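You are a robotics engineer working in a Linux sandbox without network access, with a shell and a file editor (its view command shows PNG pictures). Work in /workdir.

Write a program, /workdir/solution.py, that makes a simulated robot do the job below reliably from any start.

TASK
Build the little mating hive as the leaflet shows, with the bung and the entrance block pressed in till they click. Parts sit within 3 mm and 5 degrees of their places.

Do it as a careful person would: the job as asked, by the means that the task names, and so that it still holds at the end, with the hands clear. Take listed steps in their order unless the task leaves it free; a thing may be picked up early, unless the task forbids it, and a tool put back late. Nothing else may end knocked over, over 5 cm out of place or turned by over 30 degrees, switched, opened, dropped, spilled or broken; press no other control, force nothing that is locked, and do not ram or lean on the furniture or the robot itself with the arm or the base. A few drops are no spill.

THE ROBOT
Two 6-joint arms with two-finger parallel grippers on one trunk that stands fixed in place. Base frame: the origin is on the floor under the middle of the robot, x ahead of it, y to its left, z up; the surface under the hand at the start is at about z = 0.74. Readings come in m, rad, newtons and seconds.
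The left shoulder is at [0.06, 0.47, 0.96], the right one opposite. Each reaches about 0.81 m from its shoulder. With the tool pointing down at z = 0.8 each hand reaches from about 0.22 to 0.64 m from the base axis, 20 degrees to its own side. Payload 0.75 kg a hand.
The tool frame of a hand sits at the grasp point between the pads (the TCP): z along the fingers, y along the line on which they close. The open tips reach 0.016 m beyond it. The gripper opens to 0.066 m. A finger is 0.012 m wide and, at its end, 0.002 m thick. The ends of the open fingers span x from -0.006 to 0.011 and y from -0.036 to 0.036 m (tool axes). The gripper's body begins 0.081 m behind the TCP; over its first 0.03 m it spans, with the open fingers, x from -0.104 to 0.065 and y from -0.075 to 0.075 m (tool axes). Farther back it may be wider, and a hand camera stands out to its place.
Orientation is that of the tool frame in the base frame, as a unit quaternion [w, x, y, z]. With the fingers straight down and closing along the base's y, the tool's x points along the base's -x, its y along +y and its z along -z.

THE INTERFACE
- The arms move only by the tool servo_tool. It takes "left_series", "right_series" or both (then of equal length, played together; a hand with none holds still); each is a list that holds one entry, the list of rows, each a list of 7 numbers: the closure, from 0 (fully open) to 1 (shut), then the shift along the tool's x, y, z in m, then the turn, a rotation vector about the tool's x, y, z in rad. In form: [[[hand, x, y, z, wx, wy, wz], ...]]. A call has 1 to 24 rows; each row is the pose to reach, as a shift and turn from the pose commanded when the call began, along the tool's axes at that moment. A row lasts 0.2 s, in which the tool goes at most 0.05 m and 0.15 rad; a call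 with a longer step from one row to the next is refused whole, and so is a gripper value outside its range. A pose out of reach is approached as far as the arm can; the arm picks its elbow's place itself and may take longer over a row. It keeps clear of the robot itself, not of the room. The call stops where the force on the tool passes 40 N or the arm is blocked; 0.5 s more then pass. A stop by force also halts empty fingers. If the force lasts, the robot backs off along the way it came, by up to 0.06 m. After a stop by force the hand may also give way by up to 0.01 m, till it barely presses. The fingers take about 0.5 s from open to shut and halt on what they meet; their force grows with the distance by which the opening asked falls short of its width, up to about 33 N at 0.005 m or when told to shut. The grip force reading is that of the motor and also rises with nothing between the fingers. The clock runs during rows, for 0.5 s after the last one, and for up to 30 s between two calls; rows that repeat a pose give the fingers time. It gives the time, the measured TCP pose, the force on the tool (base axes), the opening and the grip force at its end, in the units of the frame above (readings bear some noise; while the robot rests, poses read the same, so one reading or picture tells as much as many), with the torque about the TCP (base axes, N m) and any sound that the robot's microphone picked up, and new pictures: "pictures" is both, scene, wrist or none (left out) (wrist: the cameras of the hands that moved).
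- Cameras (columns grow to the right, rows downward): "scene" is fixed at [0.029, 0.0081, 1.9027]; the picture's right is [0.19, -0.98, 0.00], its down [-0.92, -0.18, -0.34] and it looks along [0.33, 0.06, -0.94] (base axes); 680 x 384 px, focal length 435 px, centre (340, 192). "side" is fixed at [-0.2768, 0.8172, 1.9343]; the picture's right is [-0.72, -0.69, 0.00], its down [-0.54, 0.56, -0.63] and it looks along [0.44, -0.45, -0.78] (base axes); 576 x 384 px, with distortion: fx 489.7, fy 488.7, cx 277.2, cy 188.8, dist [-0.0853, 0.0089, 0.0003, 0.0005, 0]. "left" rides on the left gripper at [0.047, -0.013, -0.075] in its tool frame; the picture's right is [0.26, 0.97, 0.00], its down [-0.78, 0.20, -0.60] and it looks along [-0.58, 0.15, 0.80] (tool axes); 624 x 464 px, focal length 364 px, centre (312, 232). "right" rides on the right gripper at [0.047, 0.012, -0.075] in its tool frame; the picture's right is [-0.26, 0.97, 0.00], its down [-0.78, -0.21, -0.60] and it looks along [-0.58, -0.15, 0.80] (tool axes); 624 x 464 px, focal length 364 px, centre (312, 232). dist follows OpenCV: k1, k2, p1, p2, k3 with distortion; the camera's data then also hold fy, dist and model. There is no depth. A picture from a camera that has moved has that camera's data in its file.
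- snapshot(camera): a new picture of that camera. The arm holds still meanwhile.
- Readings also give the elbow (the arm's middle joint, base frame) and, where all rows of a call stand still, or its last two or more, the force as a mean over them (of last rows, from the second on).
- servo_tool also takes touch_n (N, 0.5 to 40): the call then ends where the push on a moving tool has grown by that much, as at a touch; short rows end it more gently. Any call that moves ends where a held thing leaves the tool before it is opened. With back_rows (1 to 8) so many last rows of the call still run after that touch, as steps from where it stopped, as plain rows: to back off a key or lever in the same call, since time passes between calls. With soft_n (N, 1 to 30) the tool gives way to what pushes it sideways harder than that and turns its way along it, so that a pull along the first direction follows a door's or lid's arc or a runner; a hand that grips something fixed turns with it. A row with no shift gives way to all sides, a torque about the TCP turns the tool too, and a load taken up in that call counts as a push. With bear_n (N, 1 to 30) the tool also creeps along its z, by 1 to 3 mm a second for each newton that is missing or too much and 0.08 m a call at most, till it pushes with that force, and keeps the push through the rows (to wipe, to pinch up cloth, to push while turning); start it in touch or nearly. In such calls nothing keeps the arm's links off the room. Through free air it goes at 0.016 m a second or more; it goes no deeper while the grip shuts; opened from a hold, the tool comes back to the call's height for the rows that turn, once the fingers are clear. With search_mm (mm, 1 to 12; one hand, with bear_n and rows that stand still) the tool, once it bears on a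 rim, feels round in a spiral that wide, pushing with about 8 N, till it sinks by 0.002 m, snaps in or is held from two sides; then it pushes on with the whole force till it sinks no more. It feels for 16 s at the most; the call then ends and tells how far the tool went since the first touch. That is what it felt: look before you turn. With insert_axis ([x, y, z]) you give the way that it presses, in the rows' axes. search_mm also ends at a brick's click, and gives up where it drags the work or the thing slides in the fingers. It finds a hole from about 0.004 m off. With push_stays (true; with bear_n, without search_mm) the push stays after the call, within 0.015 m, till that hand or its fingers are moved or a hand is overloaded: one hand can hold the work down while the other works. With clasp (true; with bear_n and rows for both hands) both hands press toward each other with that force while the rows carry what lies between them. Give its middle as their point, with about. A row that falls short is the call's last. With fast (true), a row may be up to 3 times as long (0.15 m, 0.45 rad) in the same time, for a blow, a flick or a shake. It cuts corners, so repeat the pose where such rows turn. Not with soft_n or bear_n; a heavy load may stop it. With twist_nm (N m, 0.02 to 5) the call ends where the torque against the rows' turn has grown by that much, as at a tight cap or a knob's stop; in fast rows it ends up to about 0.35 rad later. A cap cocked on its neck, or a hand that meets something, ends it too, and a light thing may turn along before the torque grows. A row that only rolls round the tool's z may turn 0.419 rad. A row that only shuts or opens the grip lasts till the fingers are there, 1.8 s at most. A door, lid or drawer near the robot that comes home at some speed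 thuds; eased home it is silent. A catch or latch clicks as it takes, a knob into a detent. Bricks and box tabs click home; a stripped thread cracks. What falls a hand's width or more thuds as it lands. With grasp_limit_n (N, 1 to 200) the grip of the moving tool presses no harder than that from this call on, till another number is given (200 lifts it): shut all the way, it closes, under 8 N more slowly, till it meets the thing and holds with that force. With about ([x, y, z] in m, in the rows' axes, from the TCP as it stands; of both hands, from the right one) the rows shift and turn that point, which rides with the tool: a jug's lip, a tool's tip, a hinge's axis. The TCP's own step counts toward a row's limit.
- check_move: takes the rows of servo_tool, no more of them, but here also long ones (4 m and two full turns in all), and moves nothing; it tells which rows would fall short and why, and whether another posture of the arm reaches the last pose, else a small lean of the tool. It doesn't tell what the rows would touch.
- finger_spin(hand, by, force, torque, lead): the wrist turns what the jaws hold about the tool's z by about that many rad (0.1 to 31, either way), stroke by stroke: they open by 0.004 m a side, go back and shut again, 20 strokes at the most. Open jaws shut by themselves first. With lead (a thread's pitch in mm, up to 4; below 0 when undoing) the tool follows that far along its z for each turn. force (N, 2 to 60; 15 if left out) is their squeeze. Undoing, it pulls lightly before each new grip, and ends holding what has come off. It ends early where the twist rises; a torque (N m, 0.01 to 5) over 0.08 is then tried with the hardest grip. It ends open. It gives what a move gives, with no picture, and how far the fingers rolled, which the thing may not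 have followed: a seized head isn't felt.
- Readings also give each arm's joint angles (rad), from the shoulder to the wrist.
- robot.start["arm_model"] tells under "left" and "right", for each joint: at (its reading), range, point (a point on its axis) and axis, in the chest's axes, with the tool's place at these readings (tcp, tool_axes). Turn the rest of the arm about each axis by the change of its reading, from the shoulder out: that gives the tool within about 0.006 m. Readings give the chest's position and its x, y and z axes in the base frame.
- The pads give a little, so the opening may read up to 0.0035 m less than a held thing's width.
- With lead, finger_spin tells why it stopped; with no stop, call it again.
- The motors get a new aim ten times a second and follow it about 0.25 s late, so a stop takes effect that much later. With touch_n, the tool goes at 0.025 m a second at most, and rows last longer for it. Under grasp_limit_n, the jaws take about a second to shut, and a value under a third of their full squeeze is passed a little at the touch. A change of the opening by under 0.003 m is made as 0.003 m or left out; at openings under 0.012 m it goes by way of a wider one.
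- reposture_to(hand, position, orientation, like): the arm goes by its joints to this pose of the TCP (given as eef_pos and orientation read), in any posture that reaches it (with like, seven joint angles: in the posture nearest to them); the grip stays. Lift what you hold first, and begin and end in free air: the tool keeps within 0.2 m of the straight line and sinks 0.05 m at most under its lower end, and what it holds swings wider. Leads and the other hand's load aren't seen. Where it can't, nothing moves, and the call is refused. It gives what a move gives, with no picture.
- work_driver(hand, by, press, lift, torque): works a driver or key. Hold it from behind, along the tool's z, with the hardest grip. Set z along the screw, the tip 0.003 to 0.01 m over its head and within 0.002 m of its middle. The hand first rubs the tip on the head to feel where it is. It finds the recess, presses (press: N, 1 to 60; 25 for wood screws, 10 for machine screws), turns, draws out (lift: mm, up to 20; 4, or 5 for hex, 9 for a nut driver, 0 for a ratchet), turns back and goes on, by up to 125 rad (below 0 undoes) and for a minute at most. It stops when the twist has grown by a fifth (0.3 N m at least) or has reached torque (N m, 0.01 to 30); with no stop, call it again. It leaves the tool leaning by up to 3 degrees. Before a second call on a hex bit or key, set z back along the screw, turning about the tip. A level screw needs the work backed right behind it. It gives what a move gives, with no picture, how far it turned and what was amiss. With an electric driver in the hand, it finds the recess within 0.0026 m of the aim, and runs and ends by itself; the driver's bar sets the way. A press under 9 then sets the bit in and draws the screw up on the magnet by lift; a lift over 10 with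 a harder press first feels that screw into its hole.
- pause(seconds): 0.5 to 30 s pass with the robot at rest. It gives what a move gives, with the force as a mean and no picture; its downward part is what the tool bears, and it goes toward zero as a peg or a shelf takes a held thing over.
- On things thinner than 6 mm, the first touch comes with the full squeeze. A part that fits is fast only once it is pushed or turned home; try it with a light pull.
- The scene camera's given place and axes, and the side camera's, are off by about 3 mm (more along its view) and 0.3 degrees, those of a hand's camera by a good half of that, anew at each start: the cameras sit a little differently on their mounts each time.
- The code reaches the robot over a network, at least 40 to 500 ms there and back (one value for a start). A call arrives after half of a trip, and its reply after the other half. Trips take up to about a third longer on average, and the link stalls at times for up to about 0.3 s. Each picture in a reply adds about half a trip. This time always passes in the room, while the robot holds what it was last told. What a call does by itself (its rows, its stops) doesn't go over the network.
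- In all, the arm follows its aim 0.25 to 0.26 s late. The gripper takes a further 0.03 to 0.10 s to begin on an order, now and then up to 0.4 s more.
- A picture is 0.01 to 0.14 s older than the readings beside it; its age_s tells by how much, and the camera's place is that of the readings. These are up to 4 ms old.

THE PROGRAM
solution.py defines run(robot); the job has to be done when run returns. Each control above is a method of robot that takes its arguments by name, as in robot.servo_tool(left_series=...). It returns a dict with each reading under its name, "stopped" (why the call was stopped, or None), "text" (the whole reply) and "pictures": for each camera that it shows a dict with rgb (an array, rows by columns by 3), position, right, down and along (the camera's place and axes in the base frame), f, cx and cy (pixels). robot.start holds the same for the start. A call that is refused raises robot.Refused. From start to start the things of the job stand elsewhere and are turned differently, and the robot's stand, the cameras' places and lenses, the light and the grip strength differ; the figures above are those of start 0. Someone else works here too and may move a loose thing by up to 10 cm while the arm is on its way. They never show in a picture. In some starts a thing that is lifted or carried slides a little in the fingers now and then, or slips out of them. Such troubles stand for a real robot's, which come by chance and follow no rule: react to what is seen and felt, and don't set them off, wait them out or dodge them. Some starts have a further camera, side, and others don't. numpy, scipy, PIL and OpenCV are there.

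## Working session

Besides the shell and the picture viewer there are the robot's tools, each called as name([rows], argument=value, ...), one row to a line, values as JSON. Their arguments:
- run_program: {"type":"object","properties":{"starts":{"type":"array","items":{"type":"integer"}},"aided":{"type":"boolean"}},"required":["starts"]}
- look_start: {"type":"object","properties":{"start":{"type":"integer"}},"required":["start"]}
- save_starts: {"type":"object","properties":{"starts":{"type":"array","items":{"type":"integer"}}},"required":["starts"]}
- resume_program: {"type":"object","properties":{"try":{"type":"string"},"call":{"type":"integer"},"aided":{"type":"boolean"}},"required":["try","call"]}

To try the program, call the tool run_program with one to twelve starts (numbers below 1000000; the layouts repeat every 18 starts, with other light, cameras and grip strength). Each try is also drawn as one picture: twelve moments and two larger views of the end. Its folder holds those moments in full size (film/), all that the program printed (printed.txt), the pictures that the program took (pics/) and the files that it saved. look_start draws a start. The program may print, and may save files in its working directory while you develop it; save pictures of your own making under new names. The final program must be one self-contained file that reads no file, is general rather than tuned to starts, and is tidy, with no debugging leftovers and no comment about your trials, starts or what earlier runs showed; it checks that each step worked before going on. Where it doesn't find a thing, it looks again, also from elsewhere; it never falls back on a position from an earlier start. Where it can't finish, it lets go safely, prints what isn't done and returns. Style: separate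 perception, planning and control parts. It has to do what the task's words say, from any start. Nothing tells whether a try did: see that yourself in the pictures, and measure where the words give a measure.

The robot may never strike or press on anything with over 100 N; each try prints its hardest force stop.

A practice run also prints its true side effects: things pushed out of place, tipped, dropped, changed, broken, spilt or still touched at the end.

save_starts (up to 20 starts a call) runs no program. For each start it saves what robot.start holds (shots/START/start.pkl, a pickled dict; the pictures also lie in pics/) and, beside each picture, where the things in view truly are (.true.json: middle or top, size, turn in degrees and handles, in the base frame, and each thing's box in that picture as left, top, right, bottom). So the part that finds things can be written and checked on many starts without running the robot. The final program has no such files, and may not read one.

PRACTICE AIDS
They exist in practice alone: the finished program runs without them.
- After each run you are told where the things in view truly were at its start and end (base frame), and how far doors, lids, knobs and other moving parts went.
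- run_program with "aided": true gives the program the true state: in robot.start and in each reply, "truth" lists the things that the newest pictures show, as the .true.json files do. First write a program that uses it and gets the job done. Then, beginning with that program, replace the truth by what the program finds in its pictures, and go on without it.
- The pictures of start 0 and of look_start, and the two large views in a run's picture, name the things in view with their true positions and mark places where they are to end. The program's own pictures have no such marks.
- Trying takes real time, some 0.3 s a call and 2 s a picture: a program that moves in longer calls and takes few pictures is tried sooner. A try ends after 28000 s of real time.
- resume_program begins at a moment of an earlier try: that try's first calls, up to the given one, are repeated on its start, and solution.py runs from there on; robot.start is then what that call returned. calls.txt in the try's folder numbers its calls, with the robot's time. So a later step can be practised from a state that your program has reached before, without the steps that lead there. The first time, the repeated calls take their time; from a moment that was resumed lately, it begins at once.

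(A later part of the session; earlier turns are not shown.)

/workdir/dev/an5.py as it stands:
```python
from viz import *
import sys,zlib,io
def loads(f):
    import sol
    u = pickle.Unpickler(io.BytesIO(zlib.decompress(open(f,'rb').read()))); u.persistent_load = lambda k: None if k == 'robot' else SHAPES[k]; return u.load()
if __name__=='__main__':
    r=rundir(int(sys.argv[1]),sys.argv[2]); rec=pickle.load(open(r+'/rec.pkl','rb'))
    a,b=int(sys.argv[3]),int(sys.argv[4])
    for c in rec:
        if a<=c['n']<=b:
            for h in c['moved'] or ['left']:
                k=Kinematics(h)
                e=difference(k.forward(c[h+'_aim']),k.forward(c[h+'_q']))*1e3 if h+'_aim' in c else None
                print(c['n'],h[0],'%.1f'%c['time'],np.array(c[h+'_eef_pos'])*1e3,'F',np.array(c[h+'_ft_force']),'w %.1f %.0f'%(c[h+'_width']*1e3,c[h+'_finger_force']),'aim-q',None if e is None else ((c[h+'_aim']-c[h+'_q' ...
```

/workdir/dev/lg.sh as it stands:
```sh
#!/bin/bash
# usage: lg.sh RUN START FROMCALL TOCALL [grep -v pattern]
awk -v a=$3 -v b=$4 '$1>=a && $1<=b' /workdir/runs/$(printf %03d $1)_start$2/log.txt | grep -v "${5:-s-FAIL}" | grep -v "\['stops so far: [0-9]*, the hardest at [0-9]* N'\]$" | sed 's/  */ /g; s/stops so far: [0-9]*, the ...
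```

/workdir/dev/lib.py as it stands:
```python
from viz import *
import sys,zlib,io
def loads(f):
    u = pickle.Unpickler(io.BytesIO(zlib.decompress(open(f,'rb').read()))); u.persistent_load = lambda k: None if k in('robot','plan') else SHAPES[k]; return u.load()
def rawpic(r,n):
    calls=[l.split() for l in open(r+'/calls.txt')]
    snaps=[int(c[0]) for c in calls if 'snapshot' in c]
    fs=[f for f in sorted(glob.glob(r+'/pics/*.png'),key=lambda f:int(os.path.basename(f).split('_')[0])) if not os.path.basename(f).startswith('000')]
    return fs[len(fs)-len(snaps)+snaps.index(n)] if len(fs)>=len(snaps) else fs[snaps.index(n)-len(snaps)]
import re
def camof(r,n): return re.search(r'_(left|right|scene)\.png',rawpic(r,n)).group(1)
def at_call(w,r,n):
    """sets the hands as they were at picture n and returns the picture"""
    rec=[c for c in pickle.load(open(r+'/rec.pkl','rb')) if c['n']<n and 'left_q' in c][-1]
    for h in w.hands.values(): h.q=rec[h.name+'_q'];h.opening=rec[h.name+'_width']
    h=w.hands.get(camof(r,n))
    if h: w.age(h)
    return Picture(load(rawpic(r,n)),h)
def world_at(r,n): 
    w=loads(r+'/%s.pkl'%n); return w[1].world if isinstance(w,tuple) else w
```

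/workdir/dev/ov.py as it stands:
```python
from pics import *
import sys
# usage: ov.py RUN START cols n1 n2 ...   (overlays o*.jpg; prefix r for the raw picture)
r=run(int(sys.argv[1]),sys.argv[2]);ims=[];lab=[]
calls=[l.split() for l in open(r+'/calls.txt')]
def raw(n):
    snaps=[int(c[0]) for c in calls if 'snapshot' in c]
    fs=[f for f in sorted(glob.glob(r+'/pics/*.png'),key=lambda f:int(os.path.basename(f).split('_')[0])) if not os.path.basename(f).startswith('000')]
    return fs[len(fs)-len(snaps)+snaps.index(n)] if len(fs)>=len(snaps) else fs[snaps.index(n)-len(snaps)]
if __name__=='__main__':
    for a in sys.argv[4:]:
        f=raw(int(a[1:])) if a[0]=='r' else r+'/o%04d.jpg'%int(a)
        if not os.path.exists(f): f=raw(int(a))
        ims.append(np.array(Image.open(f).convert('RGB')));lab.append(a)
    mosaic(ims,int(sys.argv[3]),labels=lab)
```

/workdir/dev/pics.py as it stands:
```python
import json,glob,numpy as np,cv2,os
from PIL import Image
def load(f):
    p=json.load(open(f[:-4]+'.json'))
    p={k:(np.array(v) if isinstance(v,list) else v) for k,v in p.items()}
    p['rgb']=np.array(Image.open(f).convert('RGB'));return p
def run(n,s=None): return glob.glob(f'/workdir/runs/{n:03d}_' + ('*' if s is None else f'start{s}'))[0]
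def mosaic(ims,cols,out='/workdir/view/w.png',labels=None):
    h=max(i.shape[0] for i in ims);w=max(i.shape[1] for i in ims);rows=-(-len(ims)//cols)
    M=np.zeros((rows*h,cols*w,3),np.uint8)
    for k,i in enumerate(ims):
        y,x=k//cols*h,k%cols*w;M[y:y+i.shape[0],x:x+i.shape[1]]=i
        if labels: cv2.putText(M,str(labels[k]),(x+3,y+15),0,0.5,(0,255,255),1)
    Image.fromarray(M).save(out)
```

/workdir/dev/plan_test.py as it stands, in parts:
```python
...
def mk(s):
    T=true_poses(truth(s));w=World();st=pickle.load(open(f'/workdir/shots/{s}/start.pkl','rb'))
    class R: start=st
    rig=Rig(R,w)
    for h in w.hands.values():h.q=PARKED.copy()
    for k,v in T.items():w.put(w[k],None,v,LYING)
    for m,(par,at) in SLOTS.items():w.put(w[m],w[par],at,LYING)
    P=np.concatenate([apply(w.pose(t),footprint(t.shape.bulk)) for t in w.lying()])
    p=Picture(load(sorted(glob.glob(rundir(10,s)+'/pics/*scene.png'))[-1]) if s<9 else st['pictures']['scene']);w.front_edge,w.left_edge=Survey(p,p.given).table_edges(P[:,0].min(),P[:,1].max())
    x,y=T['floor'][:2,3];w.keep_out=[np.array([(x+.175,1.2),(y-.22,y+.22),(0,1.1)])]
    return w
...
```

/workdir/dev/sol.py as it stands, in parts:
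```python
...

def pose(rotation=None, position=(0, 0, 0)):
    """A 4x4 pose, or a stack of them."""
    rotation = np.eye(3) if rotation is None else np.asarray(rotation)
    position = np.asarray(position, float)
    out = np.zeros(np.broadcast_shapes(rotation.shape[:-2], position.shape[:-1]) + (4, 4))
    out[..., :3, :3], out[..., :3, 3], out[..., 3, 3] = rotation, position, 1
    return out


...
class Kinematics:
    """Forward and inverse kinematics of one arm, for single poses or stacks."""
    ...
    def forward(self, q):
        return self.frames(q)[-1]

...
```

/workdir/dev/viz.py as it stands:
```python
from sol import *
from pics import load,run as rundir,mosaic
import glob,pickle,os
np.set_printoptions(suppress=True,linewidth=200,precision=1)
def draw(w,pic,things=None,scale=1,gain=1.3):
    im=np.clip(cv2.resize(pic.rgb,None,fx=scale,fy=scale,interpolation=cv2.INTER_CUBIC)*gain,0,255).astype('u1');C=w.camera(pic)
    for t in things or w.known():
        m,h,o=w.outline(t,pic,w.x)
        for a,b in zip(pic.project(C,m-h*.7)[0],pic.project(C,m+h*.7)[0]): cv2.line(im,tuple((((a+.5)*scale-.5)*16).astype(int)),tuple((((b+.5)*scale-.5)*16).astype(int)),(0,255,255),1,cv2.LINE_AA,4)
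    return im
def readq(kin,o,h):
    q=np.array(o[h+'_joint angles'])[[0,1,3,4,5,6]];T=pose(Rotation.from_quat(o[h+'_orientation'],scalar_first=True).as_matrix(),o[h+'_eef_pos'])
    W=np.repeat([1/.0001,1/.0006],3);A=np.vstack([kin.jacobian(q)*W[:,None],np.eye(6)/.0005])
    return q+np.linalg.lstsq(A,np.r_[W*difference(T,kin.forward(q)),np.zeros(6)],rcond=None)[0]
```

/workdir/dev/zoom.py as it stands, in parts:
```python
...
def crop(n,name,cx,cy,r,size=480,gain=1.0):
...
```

```bash
cd /workdir; dev/lg.sh 27 19 600 720 "s-FAIL\|CHECK\|offset" | sed -n '/DONE feeder/,$p' | head -30; echo; dev/lg.sh 27 21 380 580 "s-FAIL\|CHECK\|offset\| fit floor\|offer\|release" | sed -n '/DONE feeder/,$p' | grep -v "fit [a-z]* [0-9]* *\[[0-9]*, " | cut -c1-150 | head -50
```

```text
691 DONE feeder [ 0.7 -0.3 -0.3] misfit 0.36 hive 378 170 -174
691 build excluder
692 glance rack 0.54 ~2/-180, bung 0.50 ~3/60, roof 0.69 ~0/-0
692 sight excluder right
695 fit excluder [695] 0.81 chi 13/23 ex0.71x68 ho0.84x178 fr0.89x55 fr0.77x22 
695 pick right excluder
699 fit excluder [699] 0.85 chi 13/21 ex0.61x52 ho0.91x84 fr0.94x59 fr0.92x45 
701 fit excluder [701] 0.88 chi 2/18 ex0.67x50 ho0.96x70 fr0.94x63 fr0.92x44 
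707 close err [ 1.4 0.1 1.1 -0.1 0.6 -3.2] lean 55 pad [ 0. -12. -7.] q [ 69 83 128 63 178 -246] width 15.1
707 TROUBLE in pick the fingers have missed the excluder
707 recover
712 build excluder
713 glance floor 0.52 ~4/-1, rack 0.62 ~3/-1, holder 0.50 ~8/180, roof 0.71 ~0/-0
713 sight excluder right
715 FAIL excluder [715] 0.80 chi 13/12 ex0.27x57 ho0.93x67 fr0.93x124 fr1.00x18 
715 fit holder [715] 0.80 chi 13/12 ho0.93x67 ex0.27x57 fr0.93x124 fr1.00x18 
715 FAIL excluder [715] 0.81 chi 2/12 ex0.29x57 ho0.93x67 fr0.92x124 fr1.00x18 
715 s-fit excluder [715] 0.91 chi 2/16 ex0.83x57 ho0.94x68 fr0.92x124 fr1.00x18 =89
715 pick right excluder
717 FAIL excluder [717] 0.83 chi 17/23 ex0.41x49 ho0.86x82 fr0.91x63 fr0.94x72 fr0.92x32 
717 fit holder [717] 0.84 chi 17/23 ho0.86x81 ex0.44x45 fr0.91x63 fr0.93x72 fr0.92x32 
717 FAIL excluder [717] 0.84 chi 4/23 ex0.49x49 ho0.87x81 fr0.91x63 fr0.93x72 fr0.92x33 
717 TROUBLE in pick the excluder is not under the hand
717 recover
```

```bash
cd /workdir; dev/lg.sh 27 21 300 580 "s-FAIL\|CHECK\|offset\| fit floor\|offer\|release" | sed -n '/build excluder/,$p' | grep -v "fit [a-z]* [0-9]* *\[[0-9]*, " | cut -c1-150 | head -56; cd dev; python ov.py 27 19 3 695 699 701 715 717 | tail -1
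```

```text
375 build excluder
376 glance rack 0.61 ~10/180, crown 0.54 ~0/0, bung 0.77 ~11/23, roof 0.79 ~0/0
376 sight excluder right
379 fit excluder [379] 0.82 chi 9/24 ex0.87x73 ho0.84x95 fr0.90x82 fr0.90x50 fr0.33x26 
379 pick right excluder
381 fit excluder [381] 0.86 chi 9/21 ex0.95x45 ho0.95x58 fr0.89x50 fr0.90x47 
385 close err [-0. 1. -0.6 -1. -0.7 6.9] lean 44 pad [ 0. -22. -7.] q [ 106 20 232 -127 73 222] width 10.9
388 fit excluder [388] 0.97 chi 2/6 ex0.97x46 
388 held moved [-1.3 -0.1 0.3 10.2 -4.7 3.2] w 10.9
388 pass_on excluder
399 close err [ 0.4 0.8 -0. -3. 3.3 0.7] lean 11 pad [ 0. 22. -7.] q [ 97 27 139 14 131 251] width 10.9
406 held moved [ 0.4 -0.3 -2.1 -3.4 1.5 3.6] w 10.9
434 DONE excluder [-0.7 0.2 0.3] misfit 0.31 hive 398 189 -163 feeder [77.6 -0.3 15.3]
434 build frame 1
435 glance rack 0.49 ~4/180, crown 0.34 @266 539 -109, bung 0.66 ~11/-112
435 sight frame 1 right
439 fit frame 1 [439] 0.75 chi 7/21 fr0.84x111 ho0.86x77 fr0.88x39 fr0.32x21 fr0.40x17 
439 pick right frame 1
442 fit frame 1 [442] 0.75 chi 9/21 fr0.85x71 ho0.95x134 fr0.85x41 fr0.27x41 
447 close err [-1.1 -0. 0.8 -0.7 1.9 2.2] lean 44 pad [ 0. -43. -9.] q [ 117 28 220 -116 81 219] width 15.3
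450 fit frame 1 [450] 0.93 chi 2/6 fr0.93x59 
450 held moved [ -1.1 -0.3 0.5 -10.8 0.9 1.8] w 15.3
450 pass_on frame 1
461 close err [-0.1 0.7 -1.4 -2.7 -1.6 0.1] lean 11 pad [ 0. 0. -7.] q [101 34 132 13 130 254] width 15.0
468 held moved [ 0.6 -0.1 -0.8 1.9 -4.2 1.6] w 15.0
497 DONE frame 1 [-0.9 0.2 0.3] misfit 0.42 hive 398 188 -163
497 build frame 2
498 glance bung 0.65 ~11/15
498 sight frame 2 right
500 fit frame 2 [500] 0.72 chi 14/19 fr0.96x121 ho0.87x143 fr0.24x52 fr0.21x23 
500 pick right frame 2
503 fit frame 2 [503] 0.64 chi 6/19 fr0.82x72 ho0.94x169 fr0.23x39 fr0.28x48 
508 close err [-0.9 1. 0.2 4.6 -2.9 1.9] lean 44 pad [ 0. -43. -9.] q [ 121 39 200 -107 88 211] width 15.3
511 fit frame 2 [511] 0.94 chi 1/6 fr0.94x58 
511 held moved [ -0.9 -0.2 0.6 -11.3 -0.9 0.6] w 15.3
511 pass_on frame 2
523 close err [-0.4 0.3 -1.6 -1.5 -6.6 3.5] lean 11 pad [ 0. 0. -7.] q [101 33 131 12 132 255] width 15.0
530 held moved [ 1.3 -0. -1.3 2. -7.9 -1. ] w 15.0
558 DONE frame 2 [-0.1 0.5 0.6] misfit 0.32 hive 399 189 -163
558 build frame 3
559 glance rack 0.57 ~6/180, bung 0.75 ~11/-90
559 sight frame 3 right
561 FAIL frame 3 [561] 0.43 chi 3/14 fr0.26x119 ho0.81x123 fr0.25x51 
561 FAIL holder [561] 0.43 chi 4/14 ho0.80x122 fr0.27x119 fr0.26x51 
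561 det holder 0.15 @389 -28 9
563 FAIL frame 3 [563] 0.48 chi 5/15 fr0.23x87 ho0.84x175 fr0.21x73 
563 FAIL holder [563] 0.48 chi 5/15 ho0.84x175 fr0.24x87 fr0.21x73 
563 det holder 0.10 @497 -70 89
565 FAIL frame 3 [565] 0.47 chi 6/16 fr0.32x107 ho0.79x123 fr0.26x93 
565 FAIL holder [565] 0.47 chi 5/16 ho0.79x122 fr0.32x107 fr0.25x93 
565 det holder 0.15 @512 -139 154
565 sight holder right
567 FAIL holder [567] 0.49 chi 10/16 ho0.76x208 fr0.30x109 fr0.25x113 
567 det holder 0.28 ~6/0
569 FAIL holder [569] 0.50 chi 9/16 ho0.82x216 fr0.29x77 fr0.18x76 
569 det holder 0.50 ~7/0
```

View /workdir/view/w.png

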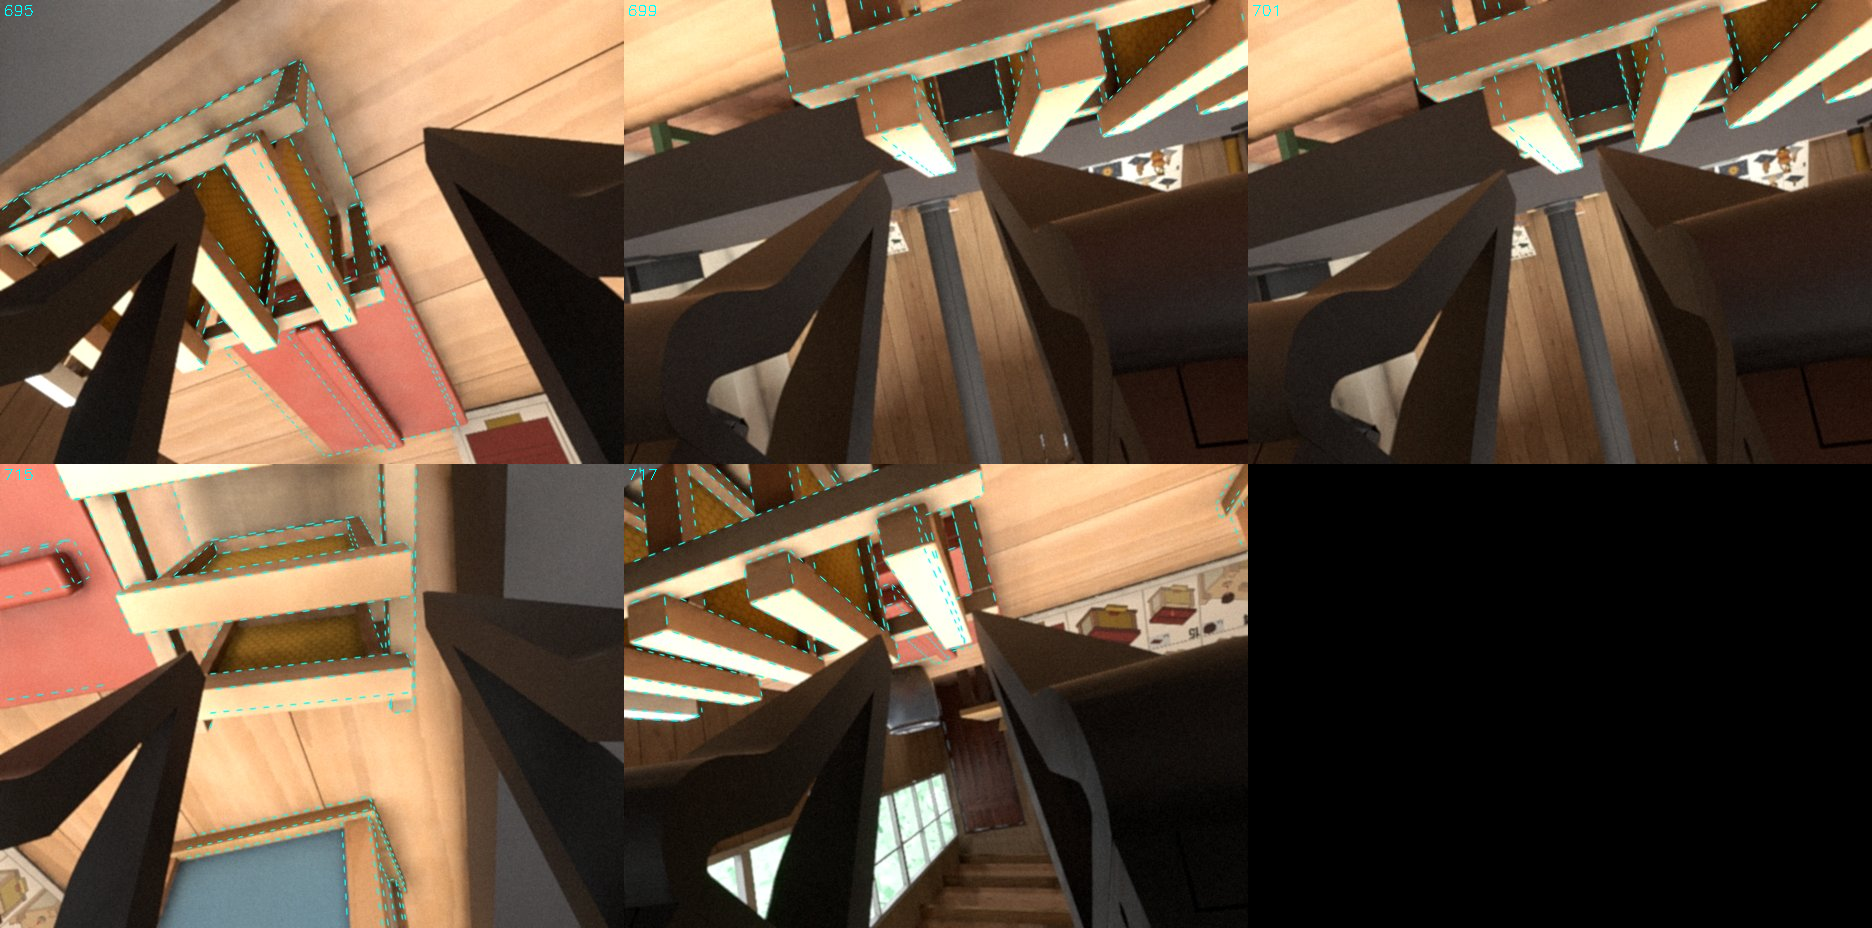

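```bash
cd /workdir; dev/lg.sh 27 21 262 312 "s-FAIL\|CHECK\|offset\| fit " | cut -c1-150; cd dev; python an5.py 27 21 275 312 | grep " r " | cut -c1-90; cat > crop.py <<'E'
# crop.py RUN START x y half n... : crops of the scene pictures round a table point
from lib import *
import sys,glob,json
r=rundir(int(sys.argv[1]),sys.argv[2]); x,y,h=map(float,sys.argv[3:6])
calls=[l for l in open(r+'/calls.txt')]
ims=[]
for f in sorted(glob.glob(r+'/pics/*scene.png')):
    d=json.load(open(f[:-3]+'json')); im=cv2.imread(f)
    R=np.array([d['right'],d['down'],d['along']]); p=R@(np.array([x,y,.8])-d['position']); u=(p[:2]/p[2]*d['f']+[d['cx'],d['cy']]).astype(int); k=int(h)
    c=cv2.resize(im[max(u[1]-k,0):u[1]+k,max(u[0]-k,0):u[0]+k],(240,240),interpolation=cv2.INTER_CUBIC); cv2.putText(c,f.split('/')[-1][:3],(2,14),0,.5,(255,255,0)); ims.append(c)
a,b=int(sys.argv[6]),int(sys.argv[7]); ims=ims[a:b]
while len(ims)%6: ims.append(ims[0]*0)
cv2.imwrite('/workdir/view/w.png',np.vstack([np.hstack(ims[i:i+6]) for i in range(0,len(ims),6)]))
E
python crop.py 27 21 .39 -.08 55 2 14
```

```text
264 DONE front wall [ 0.2 -0.1 -0. ] misfit 0.13 hive 397 188 -163
264 build block
265 glance rack 0.54 ~6/180, feeder 0.60 ~10/1, crown 0.50 ~0/-3, bung 0.75 ~11/-90, roof 0.79 ~0/0
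265 sight block left
269 s-fit block [269] 0.92 chi 2/4 bl0.92x30 =16
269 pick left block
276 close err [ 0.2 -0.1 -0.7 -2.7 -4.1 2.1] lean 32 pad [ 0. -9. 9.] q [ 14 45 229 76 79 53] width 46.9
280 set_brace
287 start_in
299 !! ['heard: snap']
300 press 1.9 [-3 0] | 2.6 [-8 0] | 2.8 [-14 5] | 3.0 [-14 8]snap | 3.0 [2 2]
304 sight floor left
304 TROUBLE in sight no clear way for the arm
304 recover
311 build block
311 DONE block [0.2 0. 0. ] misfit 0.08 hive 397 188 -163
311 build feeder
312 glance floor 0.57 ~10/1, rack 0.66 ~6/180, holder 0.55 ~3/0, bung 0.80 ~11/15, roof 0.81 ~0/2
312 sight feeder left
281 r 514.9 [ 260.   -70.  1355.9] F [ -6.8  -7.8 -10. ] w 0.0 19 aim-q None [0]  
282 r 519.8 [441.5  75.4 796.5] F [ -9.1 -11.9   7.1] w 0.0 20 aim-q [  3  11 -11  31 -10 
284 r 522.0 [434.1 103.2 802.1] F [-10.  -12.1   7.4] w 0.0 19 aim-q [  3  11 -12  30  -6 
285 r 522.9 [431.7 108.1 802.9] F [-11.7 -14.3   7.2] w 0.0 20 aim-q [  2  12 -17  16   1 
286 r 524.6 [432.8 112.  802. ] F [-11.1 -15.1   7.5] w 0.0 19 aim-q [  5  10 -15  30   3 
296 r 535.0 [431.9 112.  799.1] F [ 8.3  3.5 -3.6] w 0.0 20 aim-q [ 13 -10  -1  27   0 -20
297 r 536.3 [431.5 111.1 798.1] F [ 9.3  3.6 -2.2] w 0.0 19 aim-q [ 23 -11  -8  14   1  -8
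298 r 537.6 [430.6 111.1 797. ] F [ 8.7 -2.5 -2.9] w 0.0 19 aim-q [ 29 -13 -11  33   3 -22
299 r 538.9 [430.  111.5 797.6] F [ 8.8 -5.  -2.5] w 0.0 19 aim-q [ 36 -13 -14  32   3 -15
300 r 539.9 [429.9 110.7 796.6] F [-3.2 -3.   2.3] w 0.0 19 aim-q [  2   1  -4  33  -3 -29
301 r 541.8 [436.7  69.  779.4] F [ 10.2  14.  -10.2] w 0.0 20 aim-q [ -4 -31   4  34  -1 
306 r 549.8 [436.6  66.2 779.3] F [ 0.3  1.5 -6.3] w 9.9 0 aim-q [ -1 -25  -6  36  -1 -35]
307 r 551.7 [429.   29.1 810.3] F [10.6 12.4 -9.3] w 9.9 0 aim-q [ -1 -32   2  12  -3 -14]
310 r 562.6 [ 385.1 -177.4 1067.1] F [12.5  7.1  1.5] w 9.9 0 aim-q None [0]  
311 r 566.1 [ 236.3 -446.6 1104.1] F [7.6 2.1 5.9] w 9.9 0 aim-q [  8 -11  20 -11 -12   8]
```

View /workdir/view/w.png

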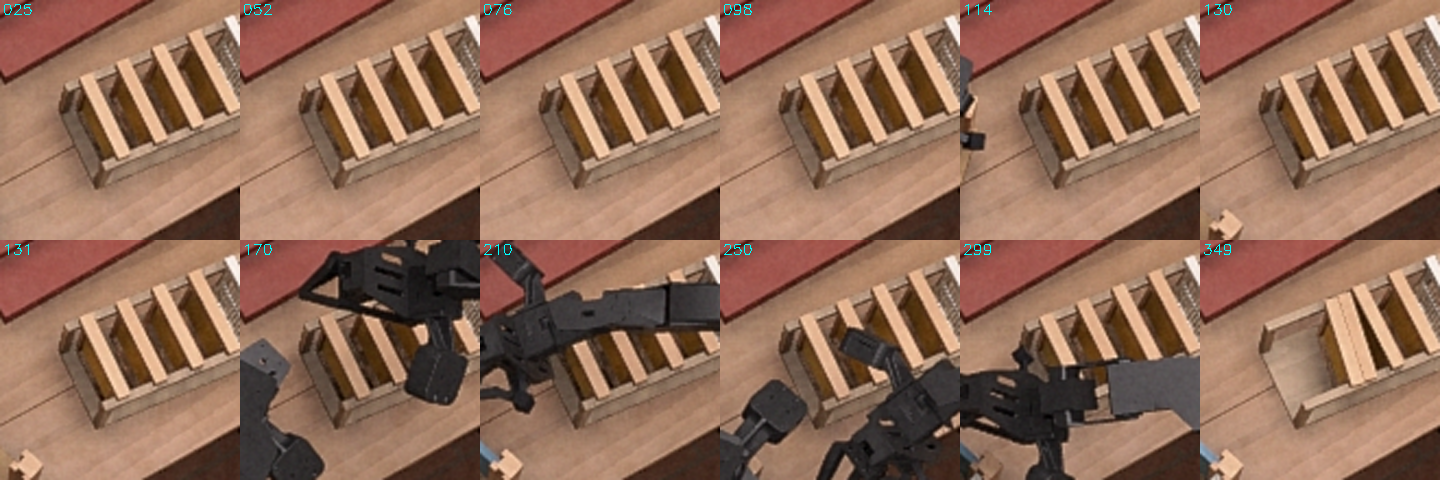

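```bash
cd /workdir/dev; python - <<'E'
from lib import *
np.set_printoptions(precision=0,suppress=True,linewidth=200)
import glob
r=rundir(27,'21'); rec=pickle.load(open(r+'/rec.pkl','rb')); k=Kinematics('right')
for c in rec:
    if c['n'] in (286,299,300,301,307): print(c['n'],'q',c['right_q']*1e3,'aim',c['right_aim']*1e3,'side',c['right_side'],'lag',c['right_lag'].T.ravel()*1e3,'zaim %.0f'%(k.forward(c['right_aim'])[2,3]*1e3))
for d in sorted(glob.glob('/workdir/runs/027*')):
    rec=pickle.load(open(d+'/rec.pkl','rb'))
    for i,c in enumerate(rec):
        if c.get('heard') and len(c['moved'])==2: print(d[-7:],(np.array(rec[i+2]['right_eef_pos'])-rec[i+1]['right_eef_pos'])*1e3,rec[i+2]['right_side'],(rec[i+2]['right_q']-rec[i+1]['right_q'])*1e3,(rec[i+2]['right_aim']-rec[i+2]['right_q'])*1e3)
E
```

```text
286 q [ 918.  988. 1103. 1012.  346.  361.] aim [ 923.  997. 1088. 1042.  349.  336.] side [ 1.  1. -1. -1.  1.  1.] lag [  1.   1.  -3.  27.  -3. -19.   1.  11.  12.   6.   2.   1.] zaim 803
299 q [ 919.  991. 1110. 1031.  349.  347.] aim [ 955.  978. 1096. 1063.  352.  332.] side [ 1.  1. -1. -1.  1.  1.] lag [  1.   1.  -3.  27.  -3. -19.   1.  11.  12.   6.   2.   1.] zaim 814
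300 q [ 919.  991. 1112. 1025.  349.  358.] aim [ 920.  992. 1107. 1058.  346.  329.] side [0. 0. 0. 0. 0. 0.] lag [  1.   1.  -3.  27.  -3. -19.   1.  11.  12.   6.   2.   1.] zaim 799
301 q [ 860.  940. 1269. 1222.  359.  127.] aim [ 857.  909. 1273. 1256.  359.   87.] side [-1. -1.  1.  1.  1. -1.] lag [  1.   1.  -3.  27.  -3. -19.   1.  11.  12.   6.   2.   1.] zaim 800
307 q [ 819.  776. 1482. 1326.  377.  -17.] aim [ 818.  745. 1484. 1338.  374.  -31.] side [-1. -1.  1.  1.  1. -1.] lag [ -2. -15.  -6.  28.  -3. -34.   1.  13.  11.   6.   2.   3.] zaim 830
start19 [  0. -38.  -9.] [-1. -1.  1.  1.  1. -1.] [ -51.  -60.  161.  139.   13. -196.] [ -6. -26.   8.   9.   8.  -9.]
start21 [  7. -42. -17.] [-1. -1.  1.  1.  1. -1.] [ -59.  -51.  157.  197.   11. -231.] [ -4. -31.   4.  34.  -1. -40.]
start24 [ 12. -37. -17.] [-1. -1.  1.  1.  1. -1.] [-65. -17.  94.  47.  53. -96.] [ -3. -42.  13.  28.   5. -30.]
start30 [ -3. -41. -12.] [-1. -1.  1.  1.  1. -1.] [ -56.  -48.  156.   78.   20. -143.] [ -2. -32.   7.  19.   1. -21.]
start34 [ -3. -39.  -5.] [-1. -1.  1.  1.  1. -1.] [ -55.  -57.  143.  137.   10. -199.] [ -4. -33.   9.  32.   1. -28.]
start35 [ -5. -42. -16.] [-1. -1.  1.  1. -1. -1.] [ -40.  -66.  192.  187.  -42. -225.] [ -3. -40.   4.   9.  -2.  -6.]
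start49 [ -1. -39.  -3.] [-1. -1.  1.  1.  1. -1.] [ -54.  -72.  170.  117.   17. -177.] [ -4. -36.   3.   8.   0.  -8.]
start49 [ 0. -1. -0.] [-1. -1.  1.  1.  1. -1.] [-1. -2.  4.  1. -1. -3.] [ -3. -34.  -0.   7.   1.  -5.]
```

```bash
cd /workdir; wc -l dev/src/*.py; ls runs | tail -20
```

```text
   104 dev/src/10_geometry.py
   248 dev/src/20_models.py
   439 dev/src/30_perception.py
   123 dev/src/35_survey.py
   133 dev/src/40_planning.py
   395 dev/src/45_plans.py
   197 dev/src/50_control.py
   215 dev/src/60_lookout.py
   151 dev/src/62_handling.py
   333 dev/src/64_fitting.py
   168 dev/src/66_job.py
  2506 total
025_start31
025_start33
025_start6
026_start10
026_start11
026_start12
026_start14
026_start16
026_start17
026_start25
026_start3
026_start31
027_start19
027_start21
027_start24
027_start30
027_start34
027_start35
027_start41
027_start49
```

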